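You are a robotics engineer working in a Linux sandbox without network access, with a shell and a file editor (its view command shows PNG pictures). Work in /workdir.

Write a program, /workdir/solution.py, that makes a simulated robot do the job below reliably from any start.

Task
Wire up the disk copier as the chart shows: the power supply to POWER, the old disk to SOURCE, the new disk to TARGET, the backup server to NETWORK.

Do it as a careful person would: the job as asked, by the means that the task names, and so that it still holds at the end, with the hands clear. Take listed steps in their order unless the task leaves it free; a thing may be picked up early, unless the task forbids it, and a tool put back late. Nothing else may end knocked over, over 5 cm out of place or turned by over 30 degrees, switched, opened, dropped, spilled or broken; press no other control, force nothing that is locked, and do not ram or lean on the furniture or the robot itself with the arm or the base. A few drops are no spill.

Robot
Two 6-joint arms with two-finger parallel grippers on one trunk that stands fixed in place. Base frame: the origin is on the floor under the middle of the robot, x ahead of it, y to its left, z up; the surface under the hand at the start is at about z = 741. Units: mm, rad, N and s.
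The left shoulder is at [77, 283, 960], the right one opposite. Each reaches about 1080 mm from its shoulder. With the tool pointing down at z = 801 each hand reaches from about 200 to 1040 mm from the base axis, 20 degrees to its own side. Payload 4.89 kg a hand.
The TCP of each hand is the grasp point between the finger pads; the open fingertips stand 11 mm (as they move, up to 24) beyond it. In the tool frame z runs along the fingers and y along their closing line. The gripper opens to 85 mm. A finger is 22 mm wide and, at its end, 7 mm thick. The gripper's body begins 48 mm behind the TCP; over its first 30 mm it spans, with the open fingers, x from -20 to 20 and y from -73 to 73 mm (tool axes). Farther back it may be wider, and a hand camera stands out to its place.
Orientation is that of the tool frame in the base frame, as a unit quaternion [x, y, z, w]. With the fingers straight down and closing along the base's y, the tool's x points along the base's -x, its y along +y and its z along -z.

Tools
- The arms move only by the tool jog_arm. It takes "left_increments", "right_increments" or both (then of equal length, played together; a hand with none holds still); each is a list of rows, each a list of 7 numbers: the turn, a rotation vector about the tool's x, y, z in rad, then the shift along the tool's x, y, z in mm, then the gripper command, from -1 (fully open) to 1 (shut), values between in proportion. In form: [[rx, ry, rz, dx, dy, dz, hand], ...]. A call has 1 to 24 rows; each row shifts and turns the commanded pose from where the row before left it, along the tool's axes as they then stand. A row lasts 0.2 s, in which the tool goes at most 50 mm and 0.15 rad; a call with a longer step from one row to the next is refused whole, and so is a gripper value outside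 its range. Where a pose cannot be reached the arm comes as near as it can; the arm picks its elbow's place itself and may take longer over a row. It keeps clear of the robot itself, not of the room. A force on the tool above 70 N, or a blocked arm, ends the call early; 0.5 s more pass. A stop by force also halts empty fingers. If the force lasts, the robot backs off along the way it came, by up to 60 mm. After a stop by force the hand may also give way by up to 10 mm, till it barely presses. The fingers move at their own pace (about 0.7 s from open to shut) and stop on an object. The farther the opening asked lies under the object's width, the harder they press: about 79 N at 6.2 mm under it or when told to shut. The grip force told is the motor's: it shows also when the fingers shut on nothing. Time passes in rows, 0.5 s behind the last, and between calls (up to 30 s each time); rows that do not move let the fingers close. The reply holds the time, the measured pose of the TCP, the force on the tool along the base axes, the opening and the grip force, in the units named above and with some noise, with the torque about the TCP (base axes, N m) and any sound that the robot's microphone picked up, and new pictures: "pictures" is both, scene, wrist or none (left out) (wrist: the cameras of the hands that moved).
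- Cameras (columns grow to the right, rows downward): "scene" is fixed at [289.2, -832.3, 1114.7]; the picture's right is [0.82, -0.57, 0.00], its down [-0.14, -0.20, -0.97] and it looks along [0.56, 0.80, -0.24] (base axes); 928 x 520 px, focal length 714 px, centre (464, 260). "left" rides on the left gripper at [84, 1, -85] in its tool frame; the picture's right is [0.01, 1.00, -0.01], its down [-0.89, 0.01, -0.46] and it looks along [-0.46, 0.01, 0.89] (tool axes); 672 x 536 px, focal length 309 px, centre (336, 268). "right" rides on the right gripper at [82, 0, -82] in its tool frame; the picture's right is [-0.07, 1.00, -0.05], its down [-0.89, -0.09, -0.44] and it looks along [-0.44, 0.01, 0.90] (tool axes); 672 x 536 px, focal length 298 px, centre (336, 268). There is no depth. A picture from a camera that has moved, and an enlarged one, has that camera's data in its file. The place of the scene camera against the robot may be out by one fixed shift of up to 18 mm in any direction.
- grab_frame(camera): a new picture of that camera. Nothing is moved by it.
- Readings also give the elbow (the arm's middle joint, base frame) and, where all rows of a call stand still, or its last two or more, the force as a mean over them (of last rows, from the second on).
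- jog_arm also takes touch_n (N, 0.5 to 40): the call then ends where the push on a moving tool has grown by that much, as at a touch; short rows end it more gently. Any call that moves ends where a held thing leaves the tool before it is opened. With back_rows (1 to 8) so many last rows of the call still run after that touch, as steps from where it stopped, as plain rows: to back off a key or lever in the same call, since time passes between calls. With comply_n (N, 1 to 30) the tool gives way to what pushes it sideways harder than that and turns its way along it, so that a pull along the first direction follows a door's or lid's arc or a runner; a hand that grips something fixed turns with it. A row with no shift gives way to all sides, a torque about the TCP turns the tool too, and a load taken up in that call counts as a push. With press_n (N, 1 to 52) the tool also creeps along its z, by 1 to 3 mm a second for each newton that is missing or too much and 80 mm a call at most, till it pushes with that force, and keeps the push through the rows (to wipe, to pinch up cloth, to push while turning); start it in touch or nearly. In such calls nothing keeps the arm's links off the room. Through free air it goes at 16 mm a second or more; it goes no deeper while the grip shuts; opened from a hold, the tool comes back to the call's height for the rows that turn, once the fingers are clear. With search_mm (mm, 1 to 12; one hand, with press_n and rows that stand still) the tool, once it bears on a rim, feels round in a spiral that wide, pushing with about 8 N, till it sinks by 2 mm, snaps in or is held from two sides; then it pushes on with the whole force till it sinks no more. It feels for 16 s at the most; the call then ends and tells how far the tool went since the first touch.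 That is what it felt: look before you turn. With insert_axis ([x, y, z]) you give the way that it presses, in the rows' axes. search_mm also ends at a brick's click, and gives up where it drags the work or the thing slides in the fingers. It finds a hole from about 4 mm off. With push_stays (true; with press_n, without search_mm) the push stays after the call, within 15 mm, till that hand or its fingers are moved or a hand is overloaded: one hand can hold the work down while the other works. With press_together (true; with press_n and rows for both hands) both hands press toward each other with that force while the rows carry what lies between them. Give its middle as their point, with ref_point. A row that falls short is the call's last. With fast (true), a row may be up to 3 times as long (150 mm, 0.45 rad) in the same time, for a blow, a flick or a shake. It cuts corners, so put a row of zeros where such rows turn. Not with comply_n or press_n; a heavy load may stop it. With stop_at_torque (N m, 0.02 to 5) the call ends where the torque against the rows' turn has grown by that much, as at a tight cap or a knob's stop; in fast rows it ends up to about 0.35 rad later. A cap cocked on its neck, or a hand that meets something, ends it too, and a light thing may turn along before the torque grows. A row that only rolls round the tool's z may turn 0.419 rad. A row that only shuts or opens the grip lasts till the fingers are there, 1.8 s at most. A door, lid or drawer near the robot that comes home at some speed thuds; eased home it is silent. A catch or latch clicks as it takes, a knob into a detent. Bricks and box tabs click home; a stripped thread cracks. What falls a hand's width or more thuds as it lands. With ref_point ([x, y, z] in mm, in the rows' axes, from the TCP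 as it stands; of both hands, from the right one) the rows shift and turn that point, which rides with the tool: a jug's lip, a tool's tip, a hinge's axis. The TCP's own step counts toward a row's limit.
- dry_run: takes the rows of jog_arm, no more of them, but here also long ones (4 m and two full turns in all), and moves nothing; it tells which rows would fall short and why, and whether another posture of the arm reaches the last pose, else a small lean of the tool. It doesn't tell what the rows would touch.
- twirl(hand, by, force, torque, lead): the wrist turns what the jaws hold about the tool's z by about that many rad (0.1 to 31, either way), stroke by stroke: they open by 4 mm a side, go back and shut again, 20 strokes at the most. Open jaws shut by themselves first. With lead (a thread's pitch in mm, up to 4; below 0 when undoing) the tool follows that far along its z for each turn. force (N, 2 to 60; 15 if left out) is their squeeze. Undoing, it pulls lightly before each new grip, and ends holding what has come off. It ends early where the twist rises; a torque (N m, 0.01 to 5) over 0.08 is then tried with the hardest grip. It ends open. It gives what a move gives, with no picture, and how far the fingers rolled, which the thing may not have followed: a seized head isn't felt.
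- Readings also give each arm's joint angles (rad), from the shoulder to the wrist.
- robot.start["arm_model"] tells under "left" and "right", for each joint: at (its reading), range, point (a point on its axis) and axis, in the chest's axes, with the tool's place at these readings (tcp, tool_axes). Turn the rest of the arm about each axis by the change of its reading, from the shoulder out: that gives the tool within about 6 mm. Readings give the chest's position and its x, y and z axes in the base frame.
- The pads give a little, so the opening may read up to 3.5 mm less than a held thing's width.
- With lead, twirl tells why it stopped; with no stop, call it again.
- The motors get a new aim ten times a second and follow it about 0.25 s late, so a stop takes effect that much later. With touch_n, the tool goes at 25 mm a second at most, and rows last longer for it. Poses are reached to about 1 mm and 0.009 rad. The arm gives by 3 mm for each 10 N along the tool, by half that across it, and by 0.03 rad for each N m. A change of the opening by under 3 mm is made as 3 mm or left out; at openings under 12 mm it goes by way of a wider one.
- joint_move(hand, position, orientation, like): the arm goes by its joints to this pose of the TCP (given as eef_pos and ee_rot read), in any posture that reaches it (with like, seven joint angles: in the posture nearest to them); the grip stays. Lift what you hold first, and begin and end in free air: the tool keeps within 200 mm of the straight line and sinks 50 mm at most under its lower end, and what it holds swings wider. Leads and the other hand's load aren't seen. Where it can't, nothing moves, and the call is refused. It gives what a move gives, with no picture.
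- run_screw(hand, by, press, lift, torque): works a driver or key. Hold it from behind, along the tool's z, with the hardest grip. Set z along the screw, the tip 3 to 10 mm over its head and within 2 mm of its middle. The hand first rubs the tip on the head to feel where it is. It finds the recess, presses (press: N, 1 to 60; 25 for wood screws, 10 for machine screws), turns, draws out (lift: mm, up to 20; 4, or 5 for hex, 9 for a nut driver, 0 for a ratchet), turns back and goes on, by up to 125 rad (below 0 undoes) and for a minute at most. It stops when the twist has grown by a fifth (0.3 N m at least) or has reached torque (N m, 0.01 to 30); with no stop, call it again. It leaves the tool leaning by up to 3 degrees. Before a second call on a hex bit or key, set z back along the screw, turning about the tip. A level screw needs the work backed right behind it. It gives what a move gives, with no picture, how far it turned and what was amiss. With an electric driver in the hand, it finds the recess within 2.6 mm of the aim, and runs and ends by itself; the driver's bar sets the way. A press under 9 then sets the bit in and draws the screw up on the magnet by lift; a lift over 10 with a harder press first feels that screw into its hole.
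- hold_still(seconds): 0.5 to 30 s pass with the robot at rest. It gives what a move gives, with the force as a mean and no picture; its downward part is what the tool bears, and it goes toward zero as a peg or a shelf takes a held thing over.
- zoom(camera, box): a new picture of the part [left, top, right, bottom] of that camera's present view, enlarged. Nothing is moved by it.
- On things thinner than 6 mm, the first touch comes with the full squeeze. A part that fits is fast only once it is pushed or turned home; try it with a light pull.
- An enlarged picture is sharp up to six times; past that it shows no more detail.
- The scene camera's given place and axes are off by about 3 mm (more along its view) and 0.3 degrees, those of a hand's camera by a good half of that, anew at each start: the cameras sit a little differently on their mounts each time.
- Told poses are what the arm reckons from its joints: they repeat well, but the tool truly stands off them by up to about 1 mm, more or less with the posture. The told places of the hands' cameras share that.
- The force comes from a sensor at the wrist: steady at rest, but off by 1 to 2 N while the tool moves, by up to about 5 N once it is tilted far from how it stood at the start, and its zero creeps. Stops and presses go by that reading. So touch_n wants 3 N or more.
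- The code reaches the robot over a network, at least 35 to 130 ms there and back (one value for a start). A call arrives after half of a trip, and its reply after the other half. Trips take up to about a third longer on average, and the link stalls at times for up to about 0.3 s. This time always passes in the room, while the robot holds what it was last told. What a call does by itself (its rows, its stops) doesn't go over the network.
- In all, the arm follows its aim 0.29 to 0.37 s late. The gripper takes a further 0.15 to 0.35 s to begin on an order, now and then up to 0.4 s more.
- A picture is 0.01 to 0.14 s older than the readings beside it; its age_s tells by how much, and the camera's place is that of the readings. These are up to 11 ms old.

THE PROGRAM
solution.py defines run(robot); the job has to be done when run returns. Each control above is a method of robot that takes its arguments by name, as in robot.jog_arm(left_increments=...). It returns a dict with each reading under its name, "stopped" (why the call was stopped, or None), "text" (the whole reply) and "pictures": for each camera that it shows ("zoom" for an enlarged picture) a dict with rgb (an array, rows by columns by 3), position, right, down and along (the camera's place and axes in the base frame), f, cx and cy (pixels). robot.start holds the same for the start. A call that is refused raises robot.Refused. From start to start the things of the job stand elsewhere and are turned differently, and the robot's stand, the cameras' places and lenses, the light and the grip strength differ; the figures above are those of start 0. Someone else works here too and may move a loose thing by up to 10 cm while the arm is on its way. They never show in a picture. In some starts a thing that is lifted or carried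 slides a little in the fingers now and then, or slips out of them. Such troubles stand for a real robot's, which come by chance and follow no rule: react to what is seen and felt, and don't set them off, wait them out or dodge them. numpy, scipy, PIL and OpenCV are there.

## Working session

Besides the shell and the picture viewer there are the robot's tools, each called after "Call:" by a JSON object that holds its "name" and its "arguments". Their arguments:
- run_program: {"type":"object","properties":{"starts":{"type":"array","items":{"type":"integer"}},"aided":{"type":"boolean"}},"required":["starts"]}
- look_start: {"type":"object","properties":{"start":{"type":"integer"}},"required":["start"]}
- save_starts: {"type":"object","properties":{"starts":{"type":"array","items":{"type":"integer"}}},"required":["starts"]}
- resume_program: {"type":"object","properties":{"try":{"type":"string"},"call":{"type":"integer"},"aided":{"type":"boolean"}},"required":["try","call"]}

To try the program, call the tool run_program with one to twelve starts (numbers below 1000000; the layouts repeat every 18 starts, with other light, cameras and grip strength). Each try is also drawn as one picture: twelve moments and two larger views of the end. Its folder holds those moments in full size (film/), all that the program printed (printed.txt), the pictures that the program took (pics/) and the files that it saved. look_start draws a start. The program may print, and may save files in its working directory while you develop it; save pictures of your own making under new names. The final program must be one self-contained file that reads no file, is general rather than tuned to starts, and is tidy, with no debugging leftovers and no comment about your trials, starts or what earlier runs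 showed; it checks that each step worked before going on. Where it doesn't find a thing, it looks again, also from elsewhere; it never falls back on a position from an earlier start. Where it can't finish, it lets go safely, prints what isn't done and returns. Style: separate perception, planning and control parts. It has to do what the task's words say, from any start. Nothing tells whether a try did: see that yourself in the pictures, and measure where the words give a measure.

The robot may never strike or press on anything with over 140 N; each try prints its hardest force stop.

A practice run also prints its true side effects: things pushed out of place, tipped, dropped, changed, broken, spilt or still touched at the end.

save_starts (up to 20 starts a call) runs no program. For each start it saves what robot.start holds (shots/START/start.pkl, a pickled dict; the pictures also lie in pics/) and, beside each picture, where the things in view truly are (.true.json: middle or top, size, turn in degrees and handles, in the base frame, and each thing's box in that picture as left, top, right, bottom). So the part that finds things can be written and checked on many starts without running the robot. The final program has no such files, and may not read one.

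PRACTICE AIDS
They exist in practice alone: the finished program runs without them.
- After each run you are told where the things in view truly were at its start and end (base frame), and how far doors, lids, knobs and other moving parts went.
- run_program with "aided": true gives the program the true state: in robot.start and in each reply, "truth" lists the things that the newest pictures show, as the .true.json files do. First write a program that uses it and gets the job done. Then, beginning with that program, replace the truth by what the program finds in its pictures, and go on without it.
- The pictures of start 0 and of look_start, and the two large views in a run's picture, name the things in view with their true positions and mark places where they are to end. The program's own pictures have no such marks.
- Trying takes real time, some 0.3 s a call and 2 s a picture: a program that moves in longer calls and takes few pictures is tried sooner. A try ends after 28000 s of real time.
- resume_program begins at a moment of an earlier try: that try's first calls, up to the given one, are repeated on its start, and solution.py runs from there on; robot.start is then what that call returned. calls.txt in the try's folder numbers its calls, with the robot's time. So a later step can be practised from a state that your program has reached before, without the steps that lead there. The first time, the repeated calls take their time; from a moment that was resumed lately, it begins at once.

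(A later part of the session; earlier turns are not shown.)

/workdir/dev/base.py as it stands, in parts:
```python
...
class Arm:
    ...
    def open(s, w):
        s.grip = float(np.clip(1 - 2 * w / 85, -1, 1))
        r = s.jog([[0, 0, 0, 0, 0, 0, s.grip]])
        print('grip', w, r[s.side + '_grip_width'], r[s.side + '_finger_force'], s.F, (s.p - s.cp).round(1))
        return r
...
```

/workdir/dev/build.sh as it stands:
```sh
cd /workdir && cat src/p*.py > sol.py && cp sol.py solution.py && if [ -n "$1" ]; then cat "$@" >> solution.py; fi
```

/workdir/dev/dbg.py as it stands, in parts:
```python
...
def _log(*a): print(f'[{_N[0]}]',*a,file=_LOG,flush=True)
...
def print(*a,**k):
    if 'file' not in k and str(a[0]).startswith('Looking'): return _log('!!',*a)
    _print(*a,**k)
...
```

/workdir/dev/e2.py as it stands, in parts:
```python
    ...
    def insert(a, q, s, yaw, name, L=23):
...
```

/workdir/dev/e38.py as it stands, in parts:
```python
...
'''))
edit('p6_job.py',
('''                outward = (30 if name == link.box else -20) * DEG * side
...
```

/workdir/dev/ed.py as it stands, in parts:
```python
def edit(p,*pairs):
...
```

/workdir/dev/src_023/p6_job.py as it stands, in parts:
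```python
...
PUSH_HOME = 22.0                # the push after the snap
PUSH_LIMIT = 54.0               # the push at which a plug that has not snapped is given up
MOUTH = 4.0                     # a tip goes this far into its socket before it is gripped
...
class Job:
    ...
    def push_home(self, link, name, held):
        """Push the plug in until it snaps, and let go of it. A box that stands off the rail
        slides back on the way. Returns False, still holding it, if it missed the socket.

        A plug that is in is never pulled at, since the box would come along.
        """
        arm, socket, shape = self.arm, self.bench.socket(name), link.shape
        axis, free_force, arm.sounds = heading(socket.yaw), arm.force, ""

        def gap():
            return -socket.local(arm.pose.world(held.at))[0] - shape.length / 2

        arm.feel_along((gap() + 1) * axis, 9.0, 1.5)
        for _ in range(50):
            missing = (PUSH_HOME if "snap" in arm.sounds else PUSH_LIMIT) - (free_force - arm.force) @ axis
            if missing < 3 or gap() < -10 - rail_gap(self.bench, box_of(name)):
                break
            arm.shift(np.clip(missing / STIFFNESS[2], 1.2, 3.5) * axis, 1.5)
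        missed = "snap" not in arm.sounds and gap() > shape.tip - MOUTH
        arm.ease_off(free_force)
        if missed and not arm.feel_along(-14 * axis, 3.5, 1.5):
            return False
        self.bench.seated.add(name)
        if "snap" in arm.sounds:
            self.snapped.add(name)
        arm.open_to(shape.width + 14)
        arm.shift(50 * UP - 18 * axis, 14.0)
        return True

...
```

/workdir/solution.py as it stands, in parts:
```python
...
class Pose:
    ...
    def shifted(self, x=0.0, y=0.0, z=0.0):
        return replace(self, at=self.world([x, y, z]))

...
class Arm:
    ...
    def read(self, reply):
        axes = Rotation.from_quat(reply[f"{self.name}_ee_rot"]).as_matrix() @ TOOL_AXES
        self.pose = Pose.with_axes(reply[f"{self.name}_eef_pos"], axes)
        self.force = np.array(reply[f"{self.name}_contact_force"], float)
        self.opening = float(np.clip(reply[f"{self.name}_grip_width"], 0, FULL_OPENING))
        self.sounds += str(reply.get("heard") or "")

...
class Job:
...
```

```bash
cd /workdir && cat src/p0_head.py; cat dev/dbg.py
```

```text
"""Wire up the disk copier: four leads, eight plugs, each pushed home from the front.

The file has five parts: what the things look like, perception (pictures to poses),
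planning (poses to hand poses and paths), control (hand poses to robot calls) and the job.
Units are mm, rad and N, in the robot's base frame unless a name says otherwise.
"""
from collections import Counter
from contextlib import suppress
from dataclasses import dataclass, field, replace
from functools import cached_property, lru_cache
from itertools import combinations, cycle, groupby, islice, product, zip_longest

import cv2
import numpy as np
from scipy.ndimage import map_coordinates
from scipy.optimize import least_squares
from scipy.spatial import KDTree
from scipy.spatial.distance import cdist
from scipy.spatial.transform import Rotation

DEG = np.pi / 180
UP = np.array([0.0, 0.0, 1.0])


# ======================================================================================
# The things of the job, and geometry
# ======================================================================================

@dataclass(frozen=True)
class PlugShape:
    """A plug's frame lies in the middle of its body, with x towards the tip."""
    width: float
    height: float
    rounding: float
    tip: float
    roll_period: float          # rolled by this much, it fits its socket again
    length: float = 26.0
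    boot: float = 10.0
    boot_radii: tuple = (4.05, 2.95)

    def rest_height(self, roll):
        inner = np.array([self.width, self.height]) / 2 - self.rounding
        return inner @ np.abs([np.sin(roll), np.cos(roll)]) + self.rounding


ROUND = PlugShape(11.5, 11.5, 2.6, 10.0, 90 * DEG, length=25.3)
FLAT = PlugShape(17.0, 10.0, 1.4, 10.0, 180 * DEG)
SQUARE = PlugShape(15.0, 13.0, 1.4, 14.0, 180 * DEG)


@dataclass(frozen=True)
class Link:
    """One line of the chart: the lead that joins a box to a port of the copier."""
    colour: str
    shape: PlugShape
    cord: float
    box: str
    port: str
    side: int                   # +1 left, -1 right

    @property
    def sockets(self):
        return {self.box, self.port}

    def bars(self, other):
        """Whether this lead, once plugged in, lies between another one and its sockets."""
        return self.side == other.side and abs(BOX_SLOT[self.box]) > abs(BOX_SLOT[other.box])


LINKS = (Link("black", ROUND, 314.0, "power supply", "POWER", 1),
         Link("blue", FLAT, 264.0, "old disk", "SOURCE", 1),
         Link("orange", FLAT, 264.0, "new disk", "TARGET", -1),
         Link("yellow", SQUARE, 314.0, "backup server", "NETWORK", -1))

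HANDS = {1: "left", -1: "right"}
BOX_DEPTH = 120.0
BOX_SIZE = {"power supply": (74.0, 85.0), "old disk": (114.0, 80.0), "copier": (198.0, 95.0),
            "new disk": (114.0, 80.0), "backup server": (74.0, 105.0)}      # width, height
BOX_SLOT = {"power supply": 262.0, "old disk": 160.5, "copier": 0.0,
            "new disk": -160.5, "backup server": -262.0}                    # along the row
PORT_SLOT = {"POWER": 75.0, "SOURCE": 25.0, "TARGET": -25.0, "NETWORK": -75.0}
END_BOX = {1: "power supply", -1: "backup server"}
PLATE = (26.22, 22.27)          # the white plate round each socket
SOCKET_HEIGHT = 45.0
TABLE = np.array([(-200.0, -680.0), (520.0, 680.0)])        # corners, in the row's frame
RAIL = (120, -302, 0), (134, 302, 42)                       # corners, in the row's frame
DISK = (42, -53, 0), (92, 53, 169)                          # corners, in its dock's frame
CHART = (-12, -160, -235), (110, 262, 110)                  # corners, from its green tile
CHART_LEAN = 25 * DEG
CORD_RADIUS = 2.3
LOOP_HEIGHT = 30.0              # a connected cord stands about this far off the table
FULL_OPENING = 85.0
ROUGH_TABLE_Z = 741.0           # only steers the first search; the height is then measured


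class Trouble(Exception):
    """A step did not work; the job looks again and tries anew."""


class Slip(Trouble):
    """What the fingers held has left them or does not sit right in them."""


def box_of(socket):
    return "copier" if socket in PORT_SLOT else socket


def heading(yaw):
    return np.array([np.cos(yaw), np.sin(yaw), 0.0])


def bearing_of(ways):
    return np.arctan2(ways[..., 1], ways[..., 0])


def wrap(angle, period=2 * np.pi):
    return (angle + period / 2) % period - period / 2


def unit(vectors):
    return vectors / np.maximum(np.linalg.norm(vectors, axis=-1, keepdims=True), 1e-9)


def turn_matrix(yaw, pitch=0.0, roll=0.0):
    """Yaw about z, then pitch (nose up), then roll about the nose."""
    (cy, cp, cr), (sy, sp, sr) = np.cos([yaw, pitch, roll]), np.sin([yaw, pitch, roll])
    return (np.array([[cy, -sy, 0], [sy, cy, 0], [0, 0, 1]])
            @ np.array([[cp, 0, -sp], [0, 1, 0], [sp, 0, cp]])
            @ np.array([[1, 0, 0], [0, cr, -sr], [0, sr, cr]]))


@dataclass(frozen=True, eq=False)
class Pose:
    """Where a thing is. A box's pose is at the foot of its front, with x into the box."""
    at: np.ndarray
    yaw: float
    pitch: float = 0.0
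    roll: float = 0.0

    @staticmethod
    def of(numbers):
        return Pose(np.array(numbers[:3], float), *numbers[3:])

    @staticmethod
    def with_axes(at, axes):
        return Pose(np.array(at, float), np.arctan2(axes[1, 0], axes[0, 0]),
                    np.arcsin(np.clip(axes[2, 0], -1, 1)), np.arctan2(axes[2, 1], axes[2, 2]))

    @property
    def numbers(self):
        return np.array([*self.at, self.yaw, self.pitch, self.roll])

    @cached_property
    def axes(self):
        return turn_matrix(self.yaw, self.pitch, self.roll)

    def world(self, points):
        return self.at + np.asarray(points, float) @ self.axes.T

    def local(self, points):
        return (np.asarray(points, float) - self.at) @ self.axes

    def shifted(self, x=0.0, y=0.0, z=0.0):
        return replace(self, at=self.world([x, y, z]))

    def moved(self, step):
        return replace(self, at=self.at + step)

    def inverse(self):
        return Pose.with_axes(-self.at @ self.axes, self.axes.T)

    def __matmul__(self, other):
        """The pose that `other` is in this pose's frame."""
        return Pose.with_axes(self.world(other.at), self.axes @ other.axes)


@dataclass(frozen=True, eq=False)
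class Block:
    """A cuboid between two corners in a pose's frame."""
    pose: Pose
    low: tuple
    high: tuple

    def corners(self, margin=0.0):
        spans = zip(np.subtract(self.low, margin), np.add(self.high, margin))
        return self.pose.world(list(product(*spans)))

    def distance(self, points):
        """Below zero inside."""
        local = self.pose.local(points)
        beyond = np.maximum(self.low - local, local - self.high)
        return np.linalg.norm(np.maximum(beyond, 0), axis=-1) + np.minimum(beyond.max(-1), 0)


@dataclass
class Bench:
    """What is known of the work."""
    row: Pose                   # the copier's place in the row; table and rail go with it
    boxes: dict
    chart: Pose = None
    seated: set = field(default_factory=set)        # the sockets that hold their plugs

    @property
    def table_z(self):
        return self.row.at[2]

    def inside_table(self, points):
        """How far points are from the table's edge; below zero beyond it."""
        local = self.row.local(points)[..., :2]
        return np.minimum(local - TABLE[0], TABLE[1] - local).min(-1)

    def socket(self, name):
        """A port of the copier or a box's one socket, with x into it."""
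        return self.boxes[box_of(name)].shifted(0.0, PORT_SLOT.get(name, 0.0), SOCKET_HEIGHT)

    def connected(self):
        return [link for link in LINKS if link.sockets <= self.seated]

    def note_socket(self, name, plate):
        foot = Pose(np.append(plate.at[:2], self.table_z), plate.yaw)
        self.boxes[box_of(name)] = foot.shifted(y=-PORT_SLOT.get(name, 0.0))

    def along(self, point):
        return self.row.local(point)[1]

    def depth(self, point):
        return self.row.local(point)[0]

    def blocks(self, without=None):
        """All that stands on the table."""
        blocks = [Block(self.row, *RAIL)]
        for name, pose in self.boxes.items():
            width, height = BOX_SIZE[name]
            if name != without:
                blocks.append(Block(pose, (0, -width / 2, 0), (BOX_DEPTH, width / 2, height)))
            if name.endswith("disk"):
                blocks.append(Block(pose, *DISK))
        if self.chart is None:
            blocks.append(Block(self.row, (135, -370, 0), (520, 370, 350)))
        else:
            blocks.append(Block(self.chart, *CHART))
        return blocks + [Block(self.socket(name), (-42, -9, -7), (0, 9, 7)) for name in self.seated]


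def finger_reach(opening):
    """How far the fingertips stand beyond the TCP: they swing out as they shut."""
    return np.sqrt(57.0 ** 2 - (opening / 2 - 5) ** 2) - 32.3


def finger_blocks(hand, opening):
    """The fingers and their links. A hand's frame lies at the TCP, with z up along the
    gripper and x away from the camera; pitch swings the fingertips forward."""
    tip, pad = -finger_reach(opening), opening / 2
    parts = [(11, pad, pad + 7, tip, tip + 7), (11, pad, pad + 13.5, tip + 7, tip + 38),
             (16, max(pad - 8, 0), pad + 34, tip + 38, 36),
             (20, 0, max(pad + 34, 60), 36, 54), (20, 0, max(pad + 33, 68), 54, 80)]
    return [Block(hand, (-x, min(sign * near, sign * far), low),
                  (x, max(sign * near, sign * far), high))
            for (x, near, far, low, high), sign in product(parts, (-1, 1))]


def wrist_blocks(hand):
    """The gripper's body, its connector, the camera and the wrist."""
    return [Block(hand, (-38, -45, 80), (38, 45, 190)), Block(hand, (32, -18, 82), (55, 18, 120)),
            Block(hand, (-105, -30, 80), (-38, 30, 118)), Block(hand, (-60, -60, 190), (55, 60, 300))]




# ---- dev-only logging
import pickle, time, traceback
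np.set_printoptions(suppress=True, precision=1, linewidth=200)
_J={}; _N=[0]; _LOG=open('log.txt','w')
def _log(*a): print(f'[{_N[0]}]',*a,file=_LOG,flush=True)
def _f(x):
    b=_J['j'].bench
    if isinstance(x,Pose): return '<%.0f %.0f %.0f y%.0f p%.0f r%.0f>'%(*b.row.local(x.at),wrap(x.yaw-b.row.yaw)/DEG,x.pitch/DEG,x.roll/DEG)
    if isinstance(x,Link): return x.colour
    if isinstance(x,Lead): return 'L'+_f(x.plugs)
    if isinstance(x,Grasp): return 'G(t%.0f s%.0f o%.0f%s)'%(x.tilt/DEG,x.skew/DEG,x.opening,' shallow'*int(x.shallow))
    if isinstance(x,Hold): return 'H(%s %s r%.0f w%.1f)'%(x.pose.at,x.sure,x.roll/DEG,_J['j'].arm.opening)
    if isinstance(x,(list,tuple)): return '['+' '.join(_f(y) for y in x)+']'
    if isinstance(x,np.ndarray): return 'array'
    if isinstance(x,(float,np.floating)): return '%.2f'%x
    if isinstance(x,(Picture,Bench,Job,TopView,Arm)): return ''
    return str(x)
def _wrap(owner,name,args=True,after=None):
    g=globals(); fn=g[name] if owner is None else getattr(owner,name)
    def w(*a,**k):
        try: r=fn(*a,**k)
        except Trouble as e: _log(name,'TROUBLE',e); raise
        _log(name,' '.join(_f(x) for x in a).strip() if args else '','->',_f(r))
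        if after: after(a,r)
        return r
    g.__setitem__(name,w) if owner is None else setattr(owner,name,w)
def _top(a,lead):
    pickle.dump((a[0].bench.row.numbers,{k:v.numbers for k,v in a[0].bench.boxes.items()},a[0].bench.chart and a[0].bench.chart.numbers,a[0].bench.seated,a[0].arm.mount,a[0].arm.pose.numbers,a[1].colour,lead and [q and q.numbers for q in lead.plugs],lead and lead.cord),open('see_%04d.pkl'%_N[0],'wb'))
    if lead is None: return
    v=lead.view; im=np.uint8(np.clip(v.rgb*170,0,255))[...,::-1].copy(); im[~v.known]=(200,160,200)
    for q in np.int32(v.pixels(lead.cord[::3])): cv2.circle(im,tuple(q),1,(0,255,0),-1)
    for q in lead.plugs:
        if q: cv2.putText(im,'%d'%(q.roll/DEG),tuple(np.int32(v.pixels(q.at))+[14,0]),0,.7,(0,0,255),2)
    im=im[200:760,30:930] if a[1].side>0 else im[200:760,510:1410]
    im=cv2.putText(im.copy(),f'{_N[0]} {a[1].colour}',(300,40),0,1.3,(0,0,0),3); cv2.imwrite('top_%04d.jpg'%_N[0],im)
for n in ('see_lead',): _wrap(Job,n,after=_top)
for n in ('push_box','slide_box','inspect','measure_socket','let_go'): _wrap(Job,n)
for n in ('pick','tug','put_down','push_home','plug_in'): _wrap(Job,n,False)
_wrap(Job,'locate_box',after=lambda a,r:_log('   box',_f(a[0].bench.boxes[a[1]]),'gap %.1f'%rail_gap(a[0].bench,a[1])))
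_wrap(Job,'calibrate',after=lambda a,r:_log('   mount',a[0].arm.mount[:3],'row',a[0].bench.row.at,_f(a[0].bench.row.yaw/DEG),'chart',_f(a[0].bench.chart)))
_wrap(Job,'touch_down',False,lambda a,r:_log('   dz %.1f'%(r-a[1].at[2])))
for n in ('plan_grasp','find_crossing','plan_way_in','plan_tug','plan_tow','plan_put_down','plug_lead','fit_lying_plug','cord_offset'): _wrap(None,n,False)
class _Robot:
    def __init__(s,r): s.r=r; s.start=r.start; s.Refused=r.Refused; s.f=open('trace.txt','w')
    def __getattr__(s,n):
        def call(**k):
            r=getattr(s.r,n)(**k); _N[0]+=1; j=_J.get('j')
            if j and j.bench and 'left_eef_pos' in r:
                h=j.arm.name; ex=[l for l in r['text'].split('\n') if not l.startswith(('time_s','left','right','chest'))]
                print(_N[0],n,{a:b for a,b in k.items() if 'incr' not in a},j.bench.row.local(r[h+'_eef_pos']),'F',np.array(r[h+'_contact_force'])@j.bench.row.axes,'w',r[h+'_grip_width'],(str(ex)[:150].replace('the force on the tool changed by as much as was asked','TOUCH').split('; the commanded')[0]+' '+str(r.get('heard') or '') if ex else ''),file=s.f,flush=True)
                if r.get('heard') and 'snap' not in str(r['heard']): _log('HEARD',r['heard'])
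            return r
        return call
ROUNDS=2
def run(robot):
    j=_J['j']=Job(_Robot(robot))
    try: j.run()
    except Exception: print(traceback.format_exc()[-900:])
    print('SEATED',len(j.bench.seated))
_print=print
def print(*a,**k):
    if 'file' not in k and str(a[0]).startswith('Looking'): return _log('!!',*a)
    _print(*a,**k)
_wrap(None,'shown_widths',False,lambda a,r:_log('   widths',a[1].colour,'%.1f %.1f'%(r.min(),r.max())))
_wrap(None,'hidden_plug',False)
```

```bash
cd /workdir && cat > dev/t47.py <<'E'
"""where the hand stood before the push against where the seated plug drew it"""
import glob,re,sys,numpy as np
np.set_printoptions(suppress=True,precision=2,linewidth=200)
for r in sys.argv[1:]:
  rows={}
  for d in sorted(glob.glob(f'runs/{r}_start*')):
    tr={}
    for l in open(d+'/trace.txt'):
        m=re.match(r'(\d+) .*?\[([^\]]*)\] F \[([^\]]*)\]',l)
        if m: tr[int(m[1])]=(np.array(m[2].split(),float),np.array(m[3].split(),float),'snap' in l)
    for l in open(d+'/log.txt'):
        n=int(l[1:l.index(']')])
        m=re.search(r'measure_socket (.*) 0.60',l)
        if m: s_=m[1]
        if 'plug_lead' in l: n0=n
        if 'plug_in  -> ' in l and n-n0>3:
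            seg=[tr[k] for k in range(n0+1,n) if k in tr]; s=[i for i,x in enumerate(seg) if x[2]]
            if not s: print('nosnap',d,n,s_); continue
            b=tr[n0-1]; b0=tr[n0-2]; e=seg[-2]
            true=e[0]+(e[1]-b[1])/np.array([6.7,6.7,3.6])*0.2
            rows.setdefault(s_,[]).append([*(b0[0]-true)[1:],*(b[0]-true)[1:],*(seg[0][0]-true)[1:],max(-x[1][0] for x in seg[:s[0]+1])])
  print(r,'   2mm back (u z)   before (u z)  touch (u z)  F')
  for k,v in rows.items():
    v=np.array(v); print('%-14s'%k,len(v),'mean',v.mean(0),'sd',v.std(0))
E
python3 dev/t47.py 020 021 025
```

```text
020    2mm back (u z)   before (u z)  touch (u z)  F
power supply   11 mean [-1.18 -0.02 -0.86 -0.13 -0.53 -0.09 18.26] sd [1.54 0.38 1.81 0.54 0.94 0.23 4.71]
POWER          11 mean [-0.05  0.21 -0.15  0.06 -0.04 -0.19 20.54] sd [0.34 0.71 0.5  0.27 0.3  0.22 8.18]
old disk       12 mean [ 0.3  -0.36  0.28 -0.21  0.1  -0.12 15.86] sd [0.7  0.77 0.7  0.66 0.44 0.45 5.61]
SOURCE         12 mean [ 0.81 -0.02  0.62 -0.01  0.62  0.11 16.65] sd [0.49 0.46 0.48 0.57 0.42 0.33 6.16]
new disk       12 mean [-0.08 -0.24  0.01 -0.19  0.17 -0.01 16.13] sd [0.46 0.41 0.4  0.55 0.38 0.15 8.34]
TARGET         12 mean [-0.09 -0.21  0.05 -0.08 -0.03  0.07 14.11] sd [0.47 0.48 0.4  0.5  0.18 0.16 7.39]
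backup server  11 mean [ 0.1   0.17  0.09  0.31  0.09  0.01 12.38] sd [0.36 0.5  0.39 0.61 0.14 0.25 4.5 ]
NETWORK        11 mean [-0.44  0.   -0.11  0.18  0.05  0.18 14.34] sd [0.52 0.56 0.54 0.41 0.23 0.17 7.49]
021    2mm back (u z)   before (u z)  touch (u z)  F
power supply   12 mean [-0.55  0.03 -0.52  0.37 -0.36  0.12 15.61] sd [2.02 0.74 1.72 0.44 0.82 0.23 7.01]
POWER          12 mean [ 0.04  0.41  0.09  0.43  0.06  0.13 15.22] sd [0.57 0.45 0.67 0.51 0.24 0.26 7.4 ]
old disk       12 mean [-0.03 -0.18  0.28 -0.1   0.12  0.   13.31] sd [0.68 0.61 0.41 0.54 0.26 0.16 6.19]
SOURCE         12 mean [ 0.68  0.06  0.61  0.05  0.49  0.02 12.58] sd [0.6  0.45 0.67 0.77 0.68 0.26 6.11]
new disk       12 mean [-0.29 -0.19 -0.42 -0.21 -0.07  0.01 11.  ] sd [0.53 0.62 0.43 0.35 0.15 0.19 5.37]
TARGET         12 mean [-0.2  -0.24 -0.08 -0.27  0.12  0.08 11.72] sd [0.5  0.59 0.42 0.43 0.38 0.13 4.38]
backup server  12 mean [ 0.2   0.3   0.25  0.29  0.09  0.08 11.48] sd [0.58 0.57 0.38 0.55 0.31 0.2  7.84]
NETWORK        12 mean [-0.33 -0.26 -0.07 -0.35 -0.1  -0.08 11.28] sd [0.33 0.78 0.68 0.49 0.24 0.18 6.1 ]
nosnap runs/025_start1008 335 new disk
nosnap runs/025_start1051 582 NETWORK
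nosnap runs/025_start1051 658 NETWORK
025    2mm back (u z)   before (u z)  touch (u z)  F
power supply   12 mean [-0.88  0.28 -0.55  0.5  -0.41  0.13 18.62] sd [2.16 0.33 1.97 0.57 1.04 0.26 6.32]
POWER          12 mean [ 0.21  0.09 -0.17  0.51  0.05  0.15 18.15] sd [0.56 0.61 0.54 0.52 0.43 0.26 5.99]
old disk       12 mean [-0.15 -0.36  0.16 -0.21  0.1   0.05 17.08] sd [0.41 0.4  0.41 0.44 0.29 0.27 8.97]
SOURCE         12 mean [ 0.88 -0.18  0.57  0.11  0.43  0.13 16.09] sd [0.77 0.51 0.63 0.39 0.62 0.24 8.58]
TARGET         12 mean [-0.3  -0.   -0.01 -0.11  0.06  0.09 14.93] sd [0.36 0.38 0.43 0.4  0.32 0.14 5.47]
backup server  12 mean [ 0.07  0.15  0.19  0.16  0.09  0.04 12.35] sd [0.62 0.56 0.59 0.58 0.42 0.22 7.75]
NETWORK        12 mean [-0.2   0.01  0.01  0.09 -0.04  0.11 14.04] sd [0.65 0.46 0.47 0.43 0.22 0.29 5.94]
new disk       11 mean [-0.46 -0.27 -0.23 -0.24 -0.02  0.09 18.95] sd [ 0.53  0.39  0.44  0.53  0.25  0.13 10.87]
```

```bash
cd /workdir && cat > dev/t48.py <<'E'
"""the hardest push while the tip was still at the mouth, and afterwards"""
import glob,re,sys,numpy as np
np.set_printoptions(suppress=True,precision=1,linewidth=200)
rows=[]
for r in sys.argv[1:]:
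  for d in sorted(glob.glob(f'runs/{r}_start*')):
    tr={}
    for l in open(d+'/trace.txt'):
        m=re.match(r'(\d+) .*?\[([^\]]*)\] F \[([^\]]*)\]',l)
        if m: tr[int(m[1])]=(np.array(m[2].split(),float),np.array(m[3].split(),float),'snap' in l)
    for l in open(d+'/log.txt'):
        n=int(l[1:l.index(']')])
        m=re.search(r'measure_socket (.*) 0.60',l)
        if m: s_=m[1]
        if 'plug_lead' in l: n0=n; lead=l.split()[-1]
        if 'plug_in  -> ' in l and n-n0>3:
            seg=[tr[k] for k in range(n0+1,n) if k in tr]; s=[i for i,x in enumerate(seg) if x[2]]
            b=tr[n0-1]; pre=seg[:s[0]] if s else seg
            prof=[(x[0][0]-b[0][0],b[1][0]-x[1][0]) for x in pre]
            rim=max([f for x,f in prof if x<7.5]+[0]); deep=max([f for x,f in prof if x>=7.5]+[0])
            rows.append((rim,deep,bool(s),d[5:],n,s_,lead,prof))
print(len(rows),'rim',np.histogram([r[0] for r in rows],[0,10,15,20,25,30,35,40,45,60])[0],'deep',np.histogram([r[1] for r in rows],[0,10,15,20,25,30,35,40,45,60])[0])
for r in rows:
    if r[0]>28 or r[1]>33 or not r[2]: print(r[2:7],' '.join('%.1f:%.0f'%p for p in r[7][:12]))
for s in sorted({r[5] for r in rows}):
    v=np.array([float(r[6]) for r in rows if r[5]==s]); print(s,'lead mean %.2f sd %.2f min %.1f max %.1f'%(v.mean(),v.std(),v.min(),v.max()))
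E
python3 dev/t48.py 015 018 020 021 025
```

```text
477 rim [449  18   7   1   0   0   0   0   2] deep [218 108  77  37  16   8   5   2   6]
(True, '018_start10', 176, 'POWER', '-0.10') 7.1:0 7.1:10 9.1:15 11.3:21 11.6:29 11.8:39
(True, '018_start10', 422, 'new disk', '-0.10') 5.3:-1 7.1:5 8.8:11 11.0:14 11.4:24 11.5:34 11.9:43
(False, '018_start10', 762, 'NETWORK', '0.90') 11.5:-4 11.7:6 11.9:14 12.3:22 12.6:34 12.7:45 12.8:54 12.7:21 12.5:10 12.4:9 12.4:7 12.4:0
(False, '018_start12', 480, 'SOURCE', '-0.50') 10.7:4 14.4:5 17.5:6 20.0:8 23.9:8 27.5:7 28.9:13 28.8:8 28.8:3 28.7:2 28.7:0 29.5:-0
(True, '018_start3', 530, 'TARGET', '-0.50') 7.3:1 7.6:8 7.8:18 9.9:21 10.2:30 10.7:40 11.1:47
(False, '018_start3', 766, 'NETWORK', '-0.00') 12.5:-3 12.6:7 13.5:15 13.7:24 13.8:34 13.8:44 13.9:56 13.9:23 13.7:10 13.6:10 13.5:7 13.5:-0
(True, '018_start5', 320, 'old disk', '0.40') 6.3:-0 8.0:4 9.9:9 11.1:16 11.7:24 12.8:33 14.4:38
(True, '020_start38', 363, 'new disk', '0.70') 6.2:2 6.6:8 8.0:19 9.4:24 10.9:30 11.2:39
(False, '025_start1008', 335, 'new disk', '1.60') 5.7:1 6.0:11 6.5:20 8.5:23 11.7:22 15.4:23 18.4:24 20.1:32 20.3:40 20.6:51 20.6:53 20.2:26
(True, '025_start1040', 330, 'new disk', '-0.40') 8.9:-2 9.2:10 11.3:14 11.8:23 12.0:36
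(True, '025_start1049', 229, 'old disk', '0.30') 6.5:-3 6.7:9 7.1:16 10.0:19 10.3:28 10.5:38
(True, '025_start1049', 332, 'new disk', '-0.20') 6.6:-0 6.8:9 7.9:20 10.3:23 10.6:33 10.8:42
(False, '025_start1051', 582, 'NETWORK', '-1.10') 3.8:2 4.0:14 4.3:22 4.4:33 5.1:42 6.2:46 8.6:48 10.1:46 12.3:48 13.9:47 15.8:48 20.7:39
(False, '025_start1051', 658, 'NETWORK', '-1.00') 3.6:-0 3.5:10 3.6:22 4.0:32 4.7:41 5.9:46 8.3:47 9.9:47 11.8:47 14.1:48 16.0:48 19.2:42
NETWORK lead mean -0.20 sd 0.51 min -1.3 max 0.9
POWER lead mean -0.05 sd 0.45 min -1.0 max 1.1
SOURCE lead mean -0.18 sd 0.53 min -1.5 max 1.2
TARGET lead mean -0.10 sd 0.51 min -1.2 max 1.1
backup server lead mean -0.13 sd 0.46 min -1.3 max 1.0
new disk lead mean 0.05 sd 0.52 min -1.0 max 1.6
old disk lead mean 0.04 sd 0.53 min -1.2 max 1.4
power supply lead mean 0.11 sd 0.47 min -1.0 max 1.0
```

```bash
cd /workdir && cp -r src dev/src_025 && cat > dev/e40.py <<'E'
import sys; sys.path.insert(0,'dev')
from ed import edit
edit('p6_job.py',
("""PUSH_LIMIT = 54.0 ""","""PUSH_ON_RIM = 33.0              # a tip that stays outside under this push has missed its socket
PUSH_LIMIT = 54.0 """),
("""            missing = (PUSH_HOME if "snap" in arm.sounds else PUSH_LIMIT) - (free_force - arm.force) @ axis
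""","""            limit = PUSH_ON_RIM if gap() > shape.tip - MOUTH / 2 else PUSH_LIMIT
            missing = (PUSH_HOME if "snap" in arm.sounds else limit) - (free_force - arm.force) @ axis
"""))
E
grep -c PUSH_ON_RIM src/p6_job.py; grep -q PUSH_ON_RIM src/p6_job.py || python3 dev/e40.py; grep -n "PUSH_" src/p6_job.py; sh dev/build.sh && python3 dev/lint.py; python3 -c "import ast;ast.parse(open('solution.py').read())"; tail -5 solution.py; grep -n "open(\|truth\|pickle\|_log" solution.py
```

```text
0
8:PUSH_HOME = 22.0                # the push after the snap
9:PUSH_ON_RIM = 33.0              # a tip that stays outside under this push has missed its socket
10:PUSH_LIMIT = 54.0               # the push at which a plug that has not snapped is given up
369:            limit = PUSH_ON_RIM if gap() > shape.tip - MOUTH / 2 else PUSH_LIMIT
370:            missing = (PUSH_HOME if "snap" in arm.sounds else limit) - (free_force - arm.force) @ axis
undefined set() set()
unused set()
lines 2067 long 0
                print(f"Not done: the {link.box} is not connected to {link.port}.")


def run(robot):
    Job(robot).run()
```

```bash
cd /workdir && cat > dev/dbgmiss.py <<'E'

# ---- dev-only: aim the first try at each socket off
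_ms=Job.measure_socket; _done=set(); _rng=np.random.default_rng()
def _measure(self,name,share):
    plate,pic=_ms(self,name,share)
    if plate is not None and share>0.5 and name not in _done:
        _done.add(name); a=_rng.uniform(0,2*np.pi); r=_rng.uniform(2.2,3.8)
        plate=plate.shifted(0.0,r*np.cos(a),r*np.sin(a)); _log('OFFSET',name,'%.1f %.1f'%(r*np.cos(a),r*np.sin(a)))
    return plate,pic
Job.measure_socket=_measure
E
sh dev/build.sh dev/dbg.py dev/dbgmiss.py; tail -3 solution.py
```

```text
        plate=plate.shifted(0.0,r*np.cos(a),r*np.sin(a)); _log('OFFSET',name,'%.1f %.1f'%(r*np.cos(a),r*np.sin(a)))
    return plate,pic
Job.measure_socket=_measure
```

Call:
{"name": "run_program", "arguments": {"starts": [1051,1033,1008,1040,1045,1049], "aided": true}}

```text
start 1051: the program ran to its end; ended at 1413 s after 859 calls; force stops 1, the hardest at 70 N; side effects: none; picture: runs/026_start1051/film.png
truly, at the start (base frame, mm): black lead middle [779.0, 466.0, 733.0]; black plug middle [913.0, 484.0, 736.0], turned -88.0 degrees; black plug middle [828.0, 427.0, 736.0], turned -95.0 degrees; blue lead middle [931.0, 375.0, 733.0]; blue plug middle [1052.0, 390.0, 735.0], turned -91.0 degrees; blue plug middle [965.0, 339.0, 735.0], turned -88.0 degrees; orange lead middle [930.0, -413.0, 734.0]; orange plug middle [950.0, -348.0, 735.0], turned -62.0 degrees; orange plug middle [1056.0, -425.0, 735.0], turned -84.0 degrees; yellow lead middle [913.0, -489.0, 733.0]; yellow plug middle [949.0, -415.0, 737.0], turned -70.0 degrees; yellow plug middle [1046.0, -562.0, 737.0], turned -117.0 degrees; power supply middle [916.0, 269.0, 773.0], turned -94.0 degrees; old disk dock middle [908.0, 170.0, 814.0], turned -94.0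 degrees
truly, at the end (base frame, mm): black lead middle [753.0, 181.0, 755.0]; black plug middle [843.0, 274.0, 774.0], turned -93.0 degrees; black plug middle [829.0, 90.0, 775.0], turned -94.0 degrees; blue lead middle [754.0, 104.0, 763.0]; blue plug middle [835.0, 176.0, 775.0], turned -94.0 degrees; blue plug middle [825.0, 40.0, 775.0], turned -95.0 degrees; orange lead middle [743.0, -60.0, 764.0]; orange plug middle [821.0, -10.0, 775.0], turned -94.0 degrees; orange plug middle [811.0, -145.0, 775.0], turned -94.0 degrees; yellow lead middle [731.0, -133.0, 762.0]; yellow plug middle [820.0, -60.0, 775.0], turned -94.0 degrees; yellow plug middle [806.0, -247.0, 775.0], turned -95.0 degrees
SEATED 8

start 1033: the program ran to its end; ended at 1361 s after 860 calls; force stops 0; side effects: none; picture: runs/026_start1033/film.png
truly, at the start (base frame, mm): black lead middle [779.0, 466.0, 733.0]; black plug middle [914.0, 484.0, 736.0], turned -87.0 degrees; black plug middle [828.0, 427.0, 736.0], turned -95.0 degrees; blue lead middle [930.0, 375.0, 733.0]; blue plug middle [1051.0, 389.0, 735.0], turned -91.0 degrees; blue plug middle [964.0, 340.0, 735.0], turned -87.0 degrees; orange lead middle [930.0, -412.0, 734.0]; orange plug middle [949.0, -346.0, 735.0], turned -61.0 degrees; orange plug middle [1055.0, -426.0, 735.0], turned -84.0 degrees; yellow lead middle [913.0, -489.0, 733.0]; yellow plug middle [949.0, -415.0, 737.0], turned -70.0 degrees; yellow plug middle [1046.0, -562.0, 737.0], turned -117.0 degrees; backup server middle [861.0, -253.0, 783.0], turned -98.0 degrees; new disk dock middle [884.0, -151.0, 814.0], turned -94.0 degrees
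truly, at the end (base frame, mm): black lead middle [754.0, 176.0, 758.0]; black plug middle [843.0, 274.0, 775.0], turned -94.0 degrees; black plug middle [829.0, 88.0, 775.0], turned -95.0 degrees; blue lead middle [754.0, 102.0, 765.0]; blue plug middle [835.0, 176.0, 775.0], turned -93.0 degrees; blue plug middle [825.0, 38.0, 775.0], turned -94.0 degrees; orange lead middle [743.0, -60.0, 762.0]; orange plug middle [821.0, -11.0, 775.0], turned -94.0 degrees; orange plug middle [811.0, -145.0, 775.0], turned -95.0 degrees; yellow lead middle [731.0, -135.0, 762.0]; yellow plug middle [820.0, -61.0, 775.0], turned -94.0 degrees; yellow plug middle [806.0, -247.0, 775.0], turned -95.0 degrees
SEATED 8

start 1008: the program ran to its end; ended at 1124 s after 683 calls; force stops 0; side effects: none; picture: runs/026_start1008/film.png
truly, at the start (base frame, mm): black lead middle [706.0, 485.0, 744.0]; black plug middle [805.0, 527.0, 747.0], turned -98.0 degrees; black plug middle [794.0, 460.0, 747.0], turned -81.0 degrees; blue lead middle [724.0, 401.0, 744.0]; blue plug middle [849.0, 391.0, 746.0], turned -105.0 degrees; blue plug middle [737.0, 341.0, 746.0], turned -122.0 degrees; orange lead middle [745.0, -346.0, 744.0]; orange plug middle [793.0, -326.0, 746.0], turned -99.0 degrees; orange plug middle [856.0, -358.0, 746.0], turned -93.0 degrees; yellow lead middle [947.0, -335.0, 744.0]; yellow plug middle [1011.0, -339.0, 748.0], turned -126.0 degrees; yellow plug middle [1040.0, -428.0, 748.0], turned -150.0 degrees; power supply middle [830.0, 291.0, 784.0], turned -88.0 degrees; old disk dock middle [833.0, 192.0, 825.0], turned -88.0 degrees; backup server middle [807.0, -239.0, 794.0], turned -89.0 degrees; new disk dock middle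 [842.0, -129.0, 825.0], turned -88.0 degrees
truly, at the end (base frame, mm): black lead middle [676.0, 188.0, 768.0]; black plug middle [757.0, 290.0, 786.0], turned -88.0 degrees; black plug middle [762.0, 105.0, 786.0], turned -90.0 degrees; blue lead middle [687.0, 108.0, 777.0]; blue plug middle [760.0, 190.0, 786.0], turned -88.0 degrees; blue plug middle [764.0, 54.0, 786.0], turned -88.0 degrees; orange lead middle [690.0, -57.0, 774.0]; orange plug middle [764.0, 4.0, 785.0], turned -87.0 degrees; orange plug middle [769.0, -132.0, 787.0], turned -90.0 degrees; yellow lead middle [687.0, -137.0, 773.0]; yellow plug middle [769.0, -46.0, 787.0], turned -88.0 degrees; yellow plug middle [775.0, -239.0, 786.0], turned -88.0 degrees
SEATED 8

start 1040: the program ran to its end; ended at 1188 s after 721 calls; force stops 0; side effects: none; picture: runs/026_start1040/film.png
truly, at the start (base frame, mm): black lead middle [711.0, 566.0, 747.0]; black plug middle [803.0, 476.0, 751.0], turned -141.0 degrees; black plug middle [740.0, 515.0, 751.0], turned -127.0 degrees; blue lead middle [837.0, 344.0, 747.0]; blue plug middle [938.0, 299.0, 750.0], turned -98.0 degrees; blue plug middle [879.0, 348.0, 750.0], turned -74.0 degrees; orange lead middle [873.0, -433.0, 747.0]; orange plug middle [893.0, -412.0, 750.0], turned -51.0 degrees; orange plug middle [988.0, -402.0, 750.0], turned -51.0 degrees; yellow lead middle [813.0, -546.0, 747.0]; yellow plug middle [851.0, -496.0, 751.0], turned -61.0 degrees; yellow plug middle [917.0, -470.0, 751.0], turned -40.0 degrees; power supply middle [830.0, 235.0, 787.0], turned -73.0 degrees; old disk dock middle [865.0, 122.0, 829.0], turned -85.0 degrees
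truly, at the end (base frame, mm): black lead middle [710.0, 106.0, 773.0]; black plug middle [780.0, 224.0, 789.0], turned -77.0 degrees; black plug middle [800.0, 30.0, 789.0], turned -86.0 degrees; blue lead middle [723.0, 33.0, 778.0]; blue plug middle [793.0, 115.0, 790.0], turned -84.0 degrees; blue plug middle [805.0, -20.0, 789.0], turned -85.0 degrees; orange lead middle [750.0, -118.0, 778.0]; orange plug middle [809.0, -70.0, 790.0], turned -84.0 degrees; orange plug middle [821.0, -205.0, 790.0], turned -86.0 degrees; yellow lead middle [739.0, -209.0, 776.0]; yellow plug middle [816.0, -119.0, 789.0], turned -85.0 degrees; yellow plug middle [833.0, -305.0, 790.0], turned -85.0 degrees
SEATED 8

start 1045: the program ran to its end; ended at 1111 s after 667 calls; force stops 0; side effects: none; picture: runs/026_start1045/film.png
truly, at the start (base frame, mm): black lead middle [887.0, 386.0, 735.0]; black plug middle [981.0, 471.0, 739.0], turned -68.0 degrees; black plug middle [968.0, 375.0, 739.0], turned -70.0 degrees; blue lead middle [886.0, 256.0, 735.0]; blue plug middle [982.0, 307.0, 738.0], turned -86.0 degrees; blue plug middle [946.0, 245.0, 738.0], turned -63.0 degrees; orange lead middle [679.0, -442.0, 735.0]; orange plug middle [728.0, -432.0, 738.0], turned -123.0 degrees; orange plug middle [780.0, -504.0, 738.0], turned -109.0 degrees; yellow lead middle [605.0, -583.0, 735.0]; yellow plug middle [646.0, -562.0, 739.0], turned -96.0 degrees; yellow plug middle [742.0, -561.0, 739.0], turned -75.0 degrees; power supply middle [885.0, 164.0, 775.0], turned -99.0 degrees; old disk dock middle [882.0, 51.0, 817.0], turned -95.0 degrees; backup server middle [842.0, -369.0, 785.0], turned -95.0 degrees; new disk dock middle [852.0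, -270.0, 817.0], turned -95.0 degrees
truly, at the end (base frame, mm): black lead middle [729.0, 68.0, 763.0]; black plug middle [820.0, 169.0, 778.0], turned -94.0 degrees; black plug middle [801.0, -28.0, 778.0], turned -96.0 degrees; blue lead middle [726.0, -13.0, 769.0]; blue plug middle [809.0, 57.0, 778.0], turned -95.0 degrees; blue plug middle [796.0, -79.0, 777.0], turned -95.0 degrees; orange lead middle [711.0, -178.0, 766.0]; orange plug middle [792.0, -129.0, 777.0], turned -95.0 degrees; orange plug middle [779.0, -263.0, 778.0], turned -96.0 degrees; yellow lead middle [697.0, -250.0, 764.0]; yellow plug middle [789.0, -178.0, 778.0], turned -96.0 degrees; yellow plug middle [772.0, -361.0, 778.0], turned -96.0 degrees
SEATED 8

start 1049: the program ran to its end; ended at 1064 s after 684 calls; force stops 0; side effects: none; picture: runs/026_start1049/film.png
truly, at the start (base frame, mm): black lead middle [623.0, 598.0, 741.0]; black plug middle [709.0, 700.0, 744.0], turned -62.0 degrees; black plug middle [698.0, 589.0, 744.0], turned -54.0 degrees; blue lead middle [801.0, 513.0, 741.0]; blue plug middle [921.0, 533.0, 743.0], turned -89.0 degrees; blue plug middle [838.0, 480.0, 743.0], turned -81.0 degrees; orange lead middle [726.0, -256.0, 741.0]; orange plug middle [765.0, -218.0, 743.0], turned -85.0 degrees; orange plug middle [845.0, -262.0, 743.0], turned -81.0 degrees; yellow lead middle [759.0, -422.0, 741.0]; yellow plug middle [765.0, -329.0, 745.0], turned -33.0 degrees; yellow plug middle [883.0, -381.0, 745.0], turned -37.0 degrees; power supply middle [788.0, 386.0, 781.0], turned -84.0 degrees; old disk dock middle [799.0, 287.0, 822.0], turned -84.0 degrees; new disk dock middle [834.0, -33.0, 822.0], turned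 -84.0 degrees; backup server middle [845.0, -141.0, 791.0], turned -86.0 degrees
truly, at the end (base frame, mm): black lead middle [644.0, 266.0, 767.0]; black plug middle [715.0, 377.0, 783.0], turned -83.0 degrees; black plug middle [736.0, 193.0, 783.0], turned -84.0 degrees; blue lead middle [659.0, 193.0, 773.0]; blue plug middle [726.0, 279.0, 783.0], turned -83.0 degrees; blue plug middle [741.0, 143.0, 783.0], turned -84.0 degrees; orange lead middle [678.0, 31.0, 772.0]; orange plug middle [747.0, 94.0, 783.0], turned -84.0 degrees; orange plug middle [762.0, -40.0, 783.0], turned -85.0 degrees; yellow lead middle [680.0, -47.0, 770.0]; yellow plug middle [754.0, 45.0, 783.0], turned -84.0 degrees; yellow plug middle [775.0, -147.0, 783.0], turned -86.0 degrees
SEATED 8
```

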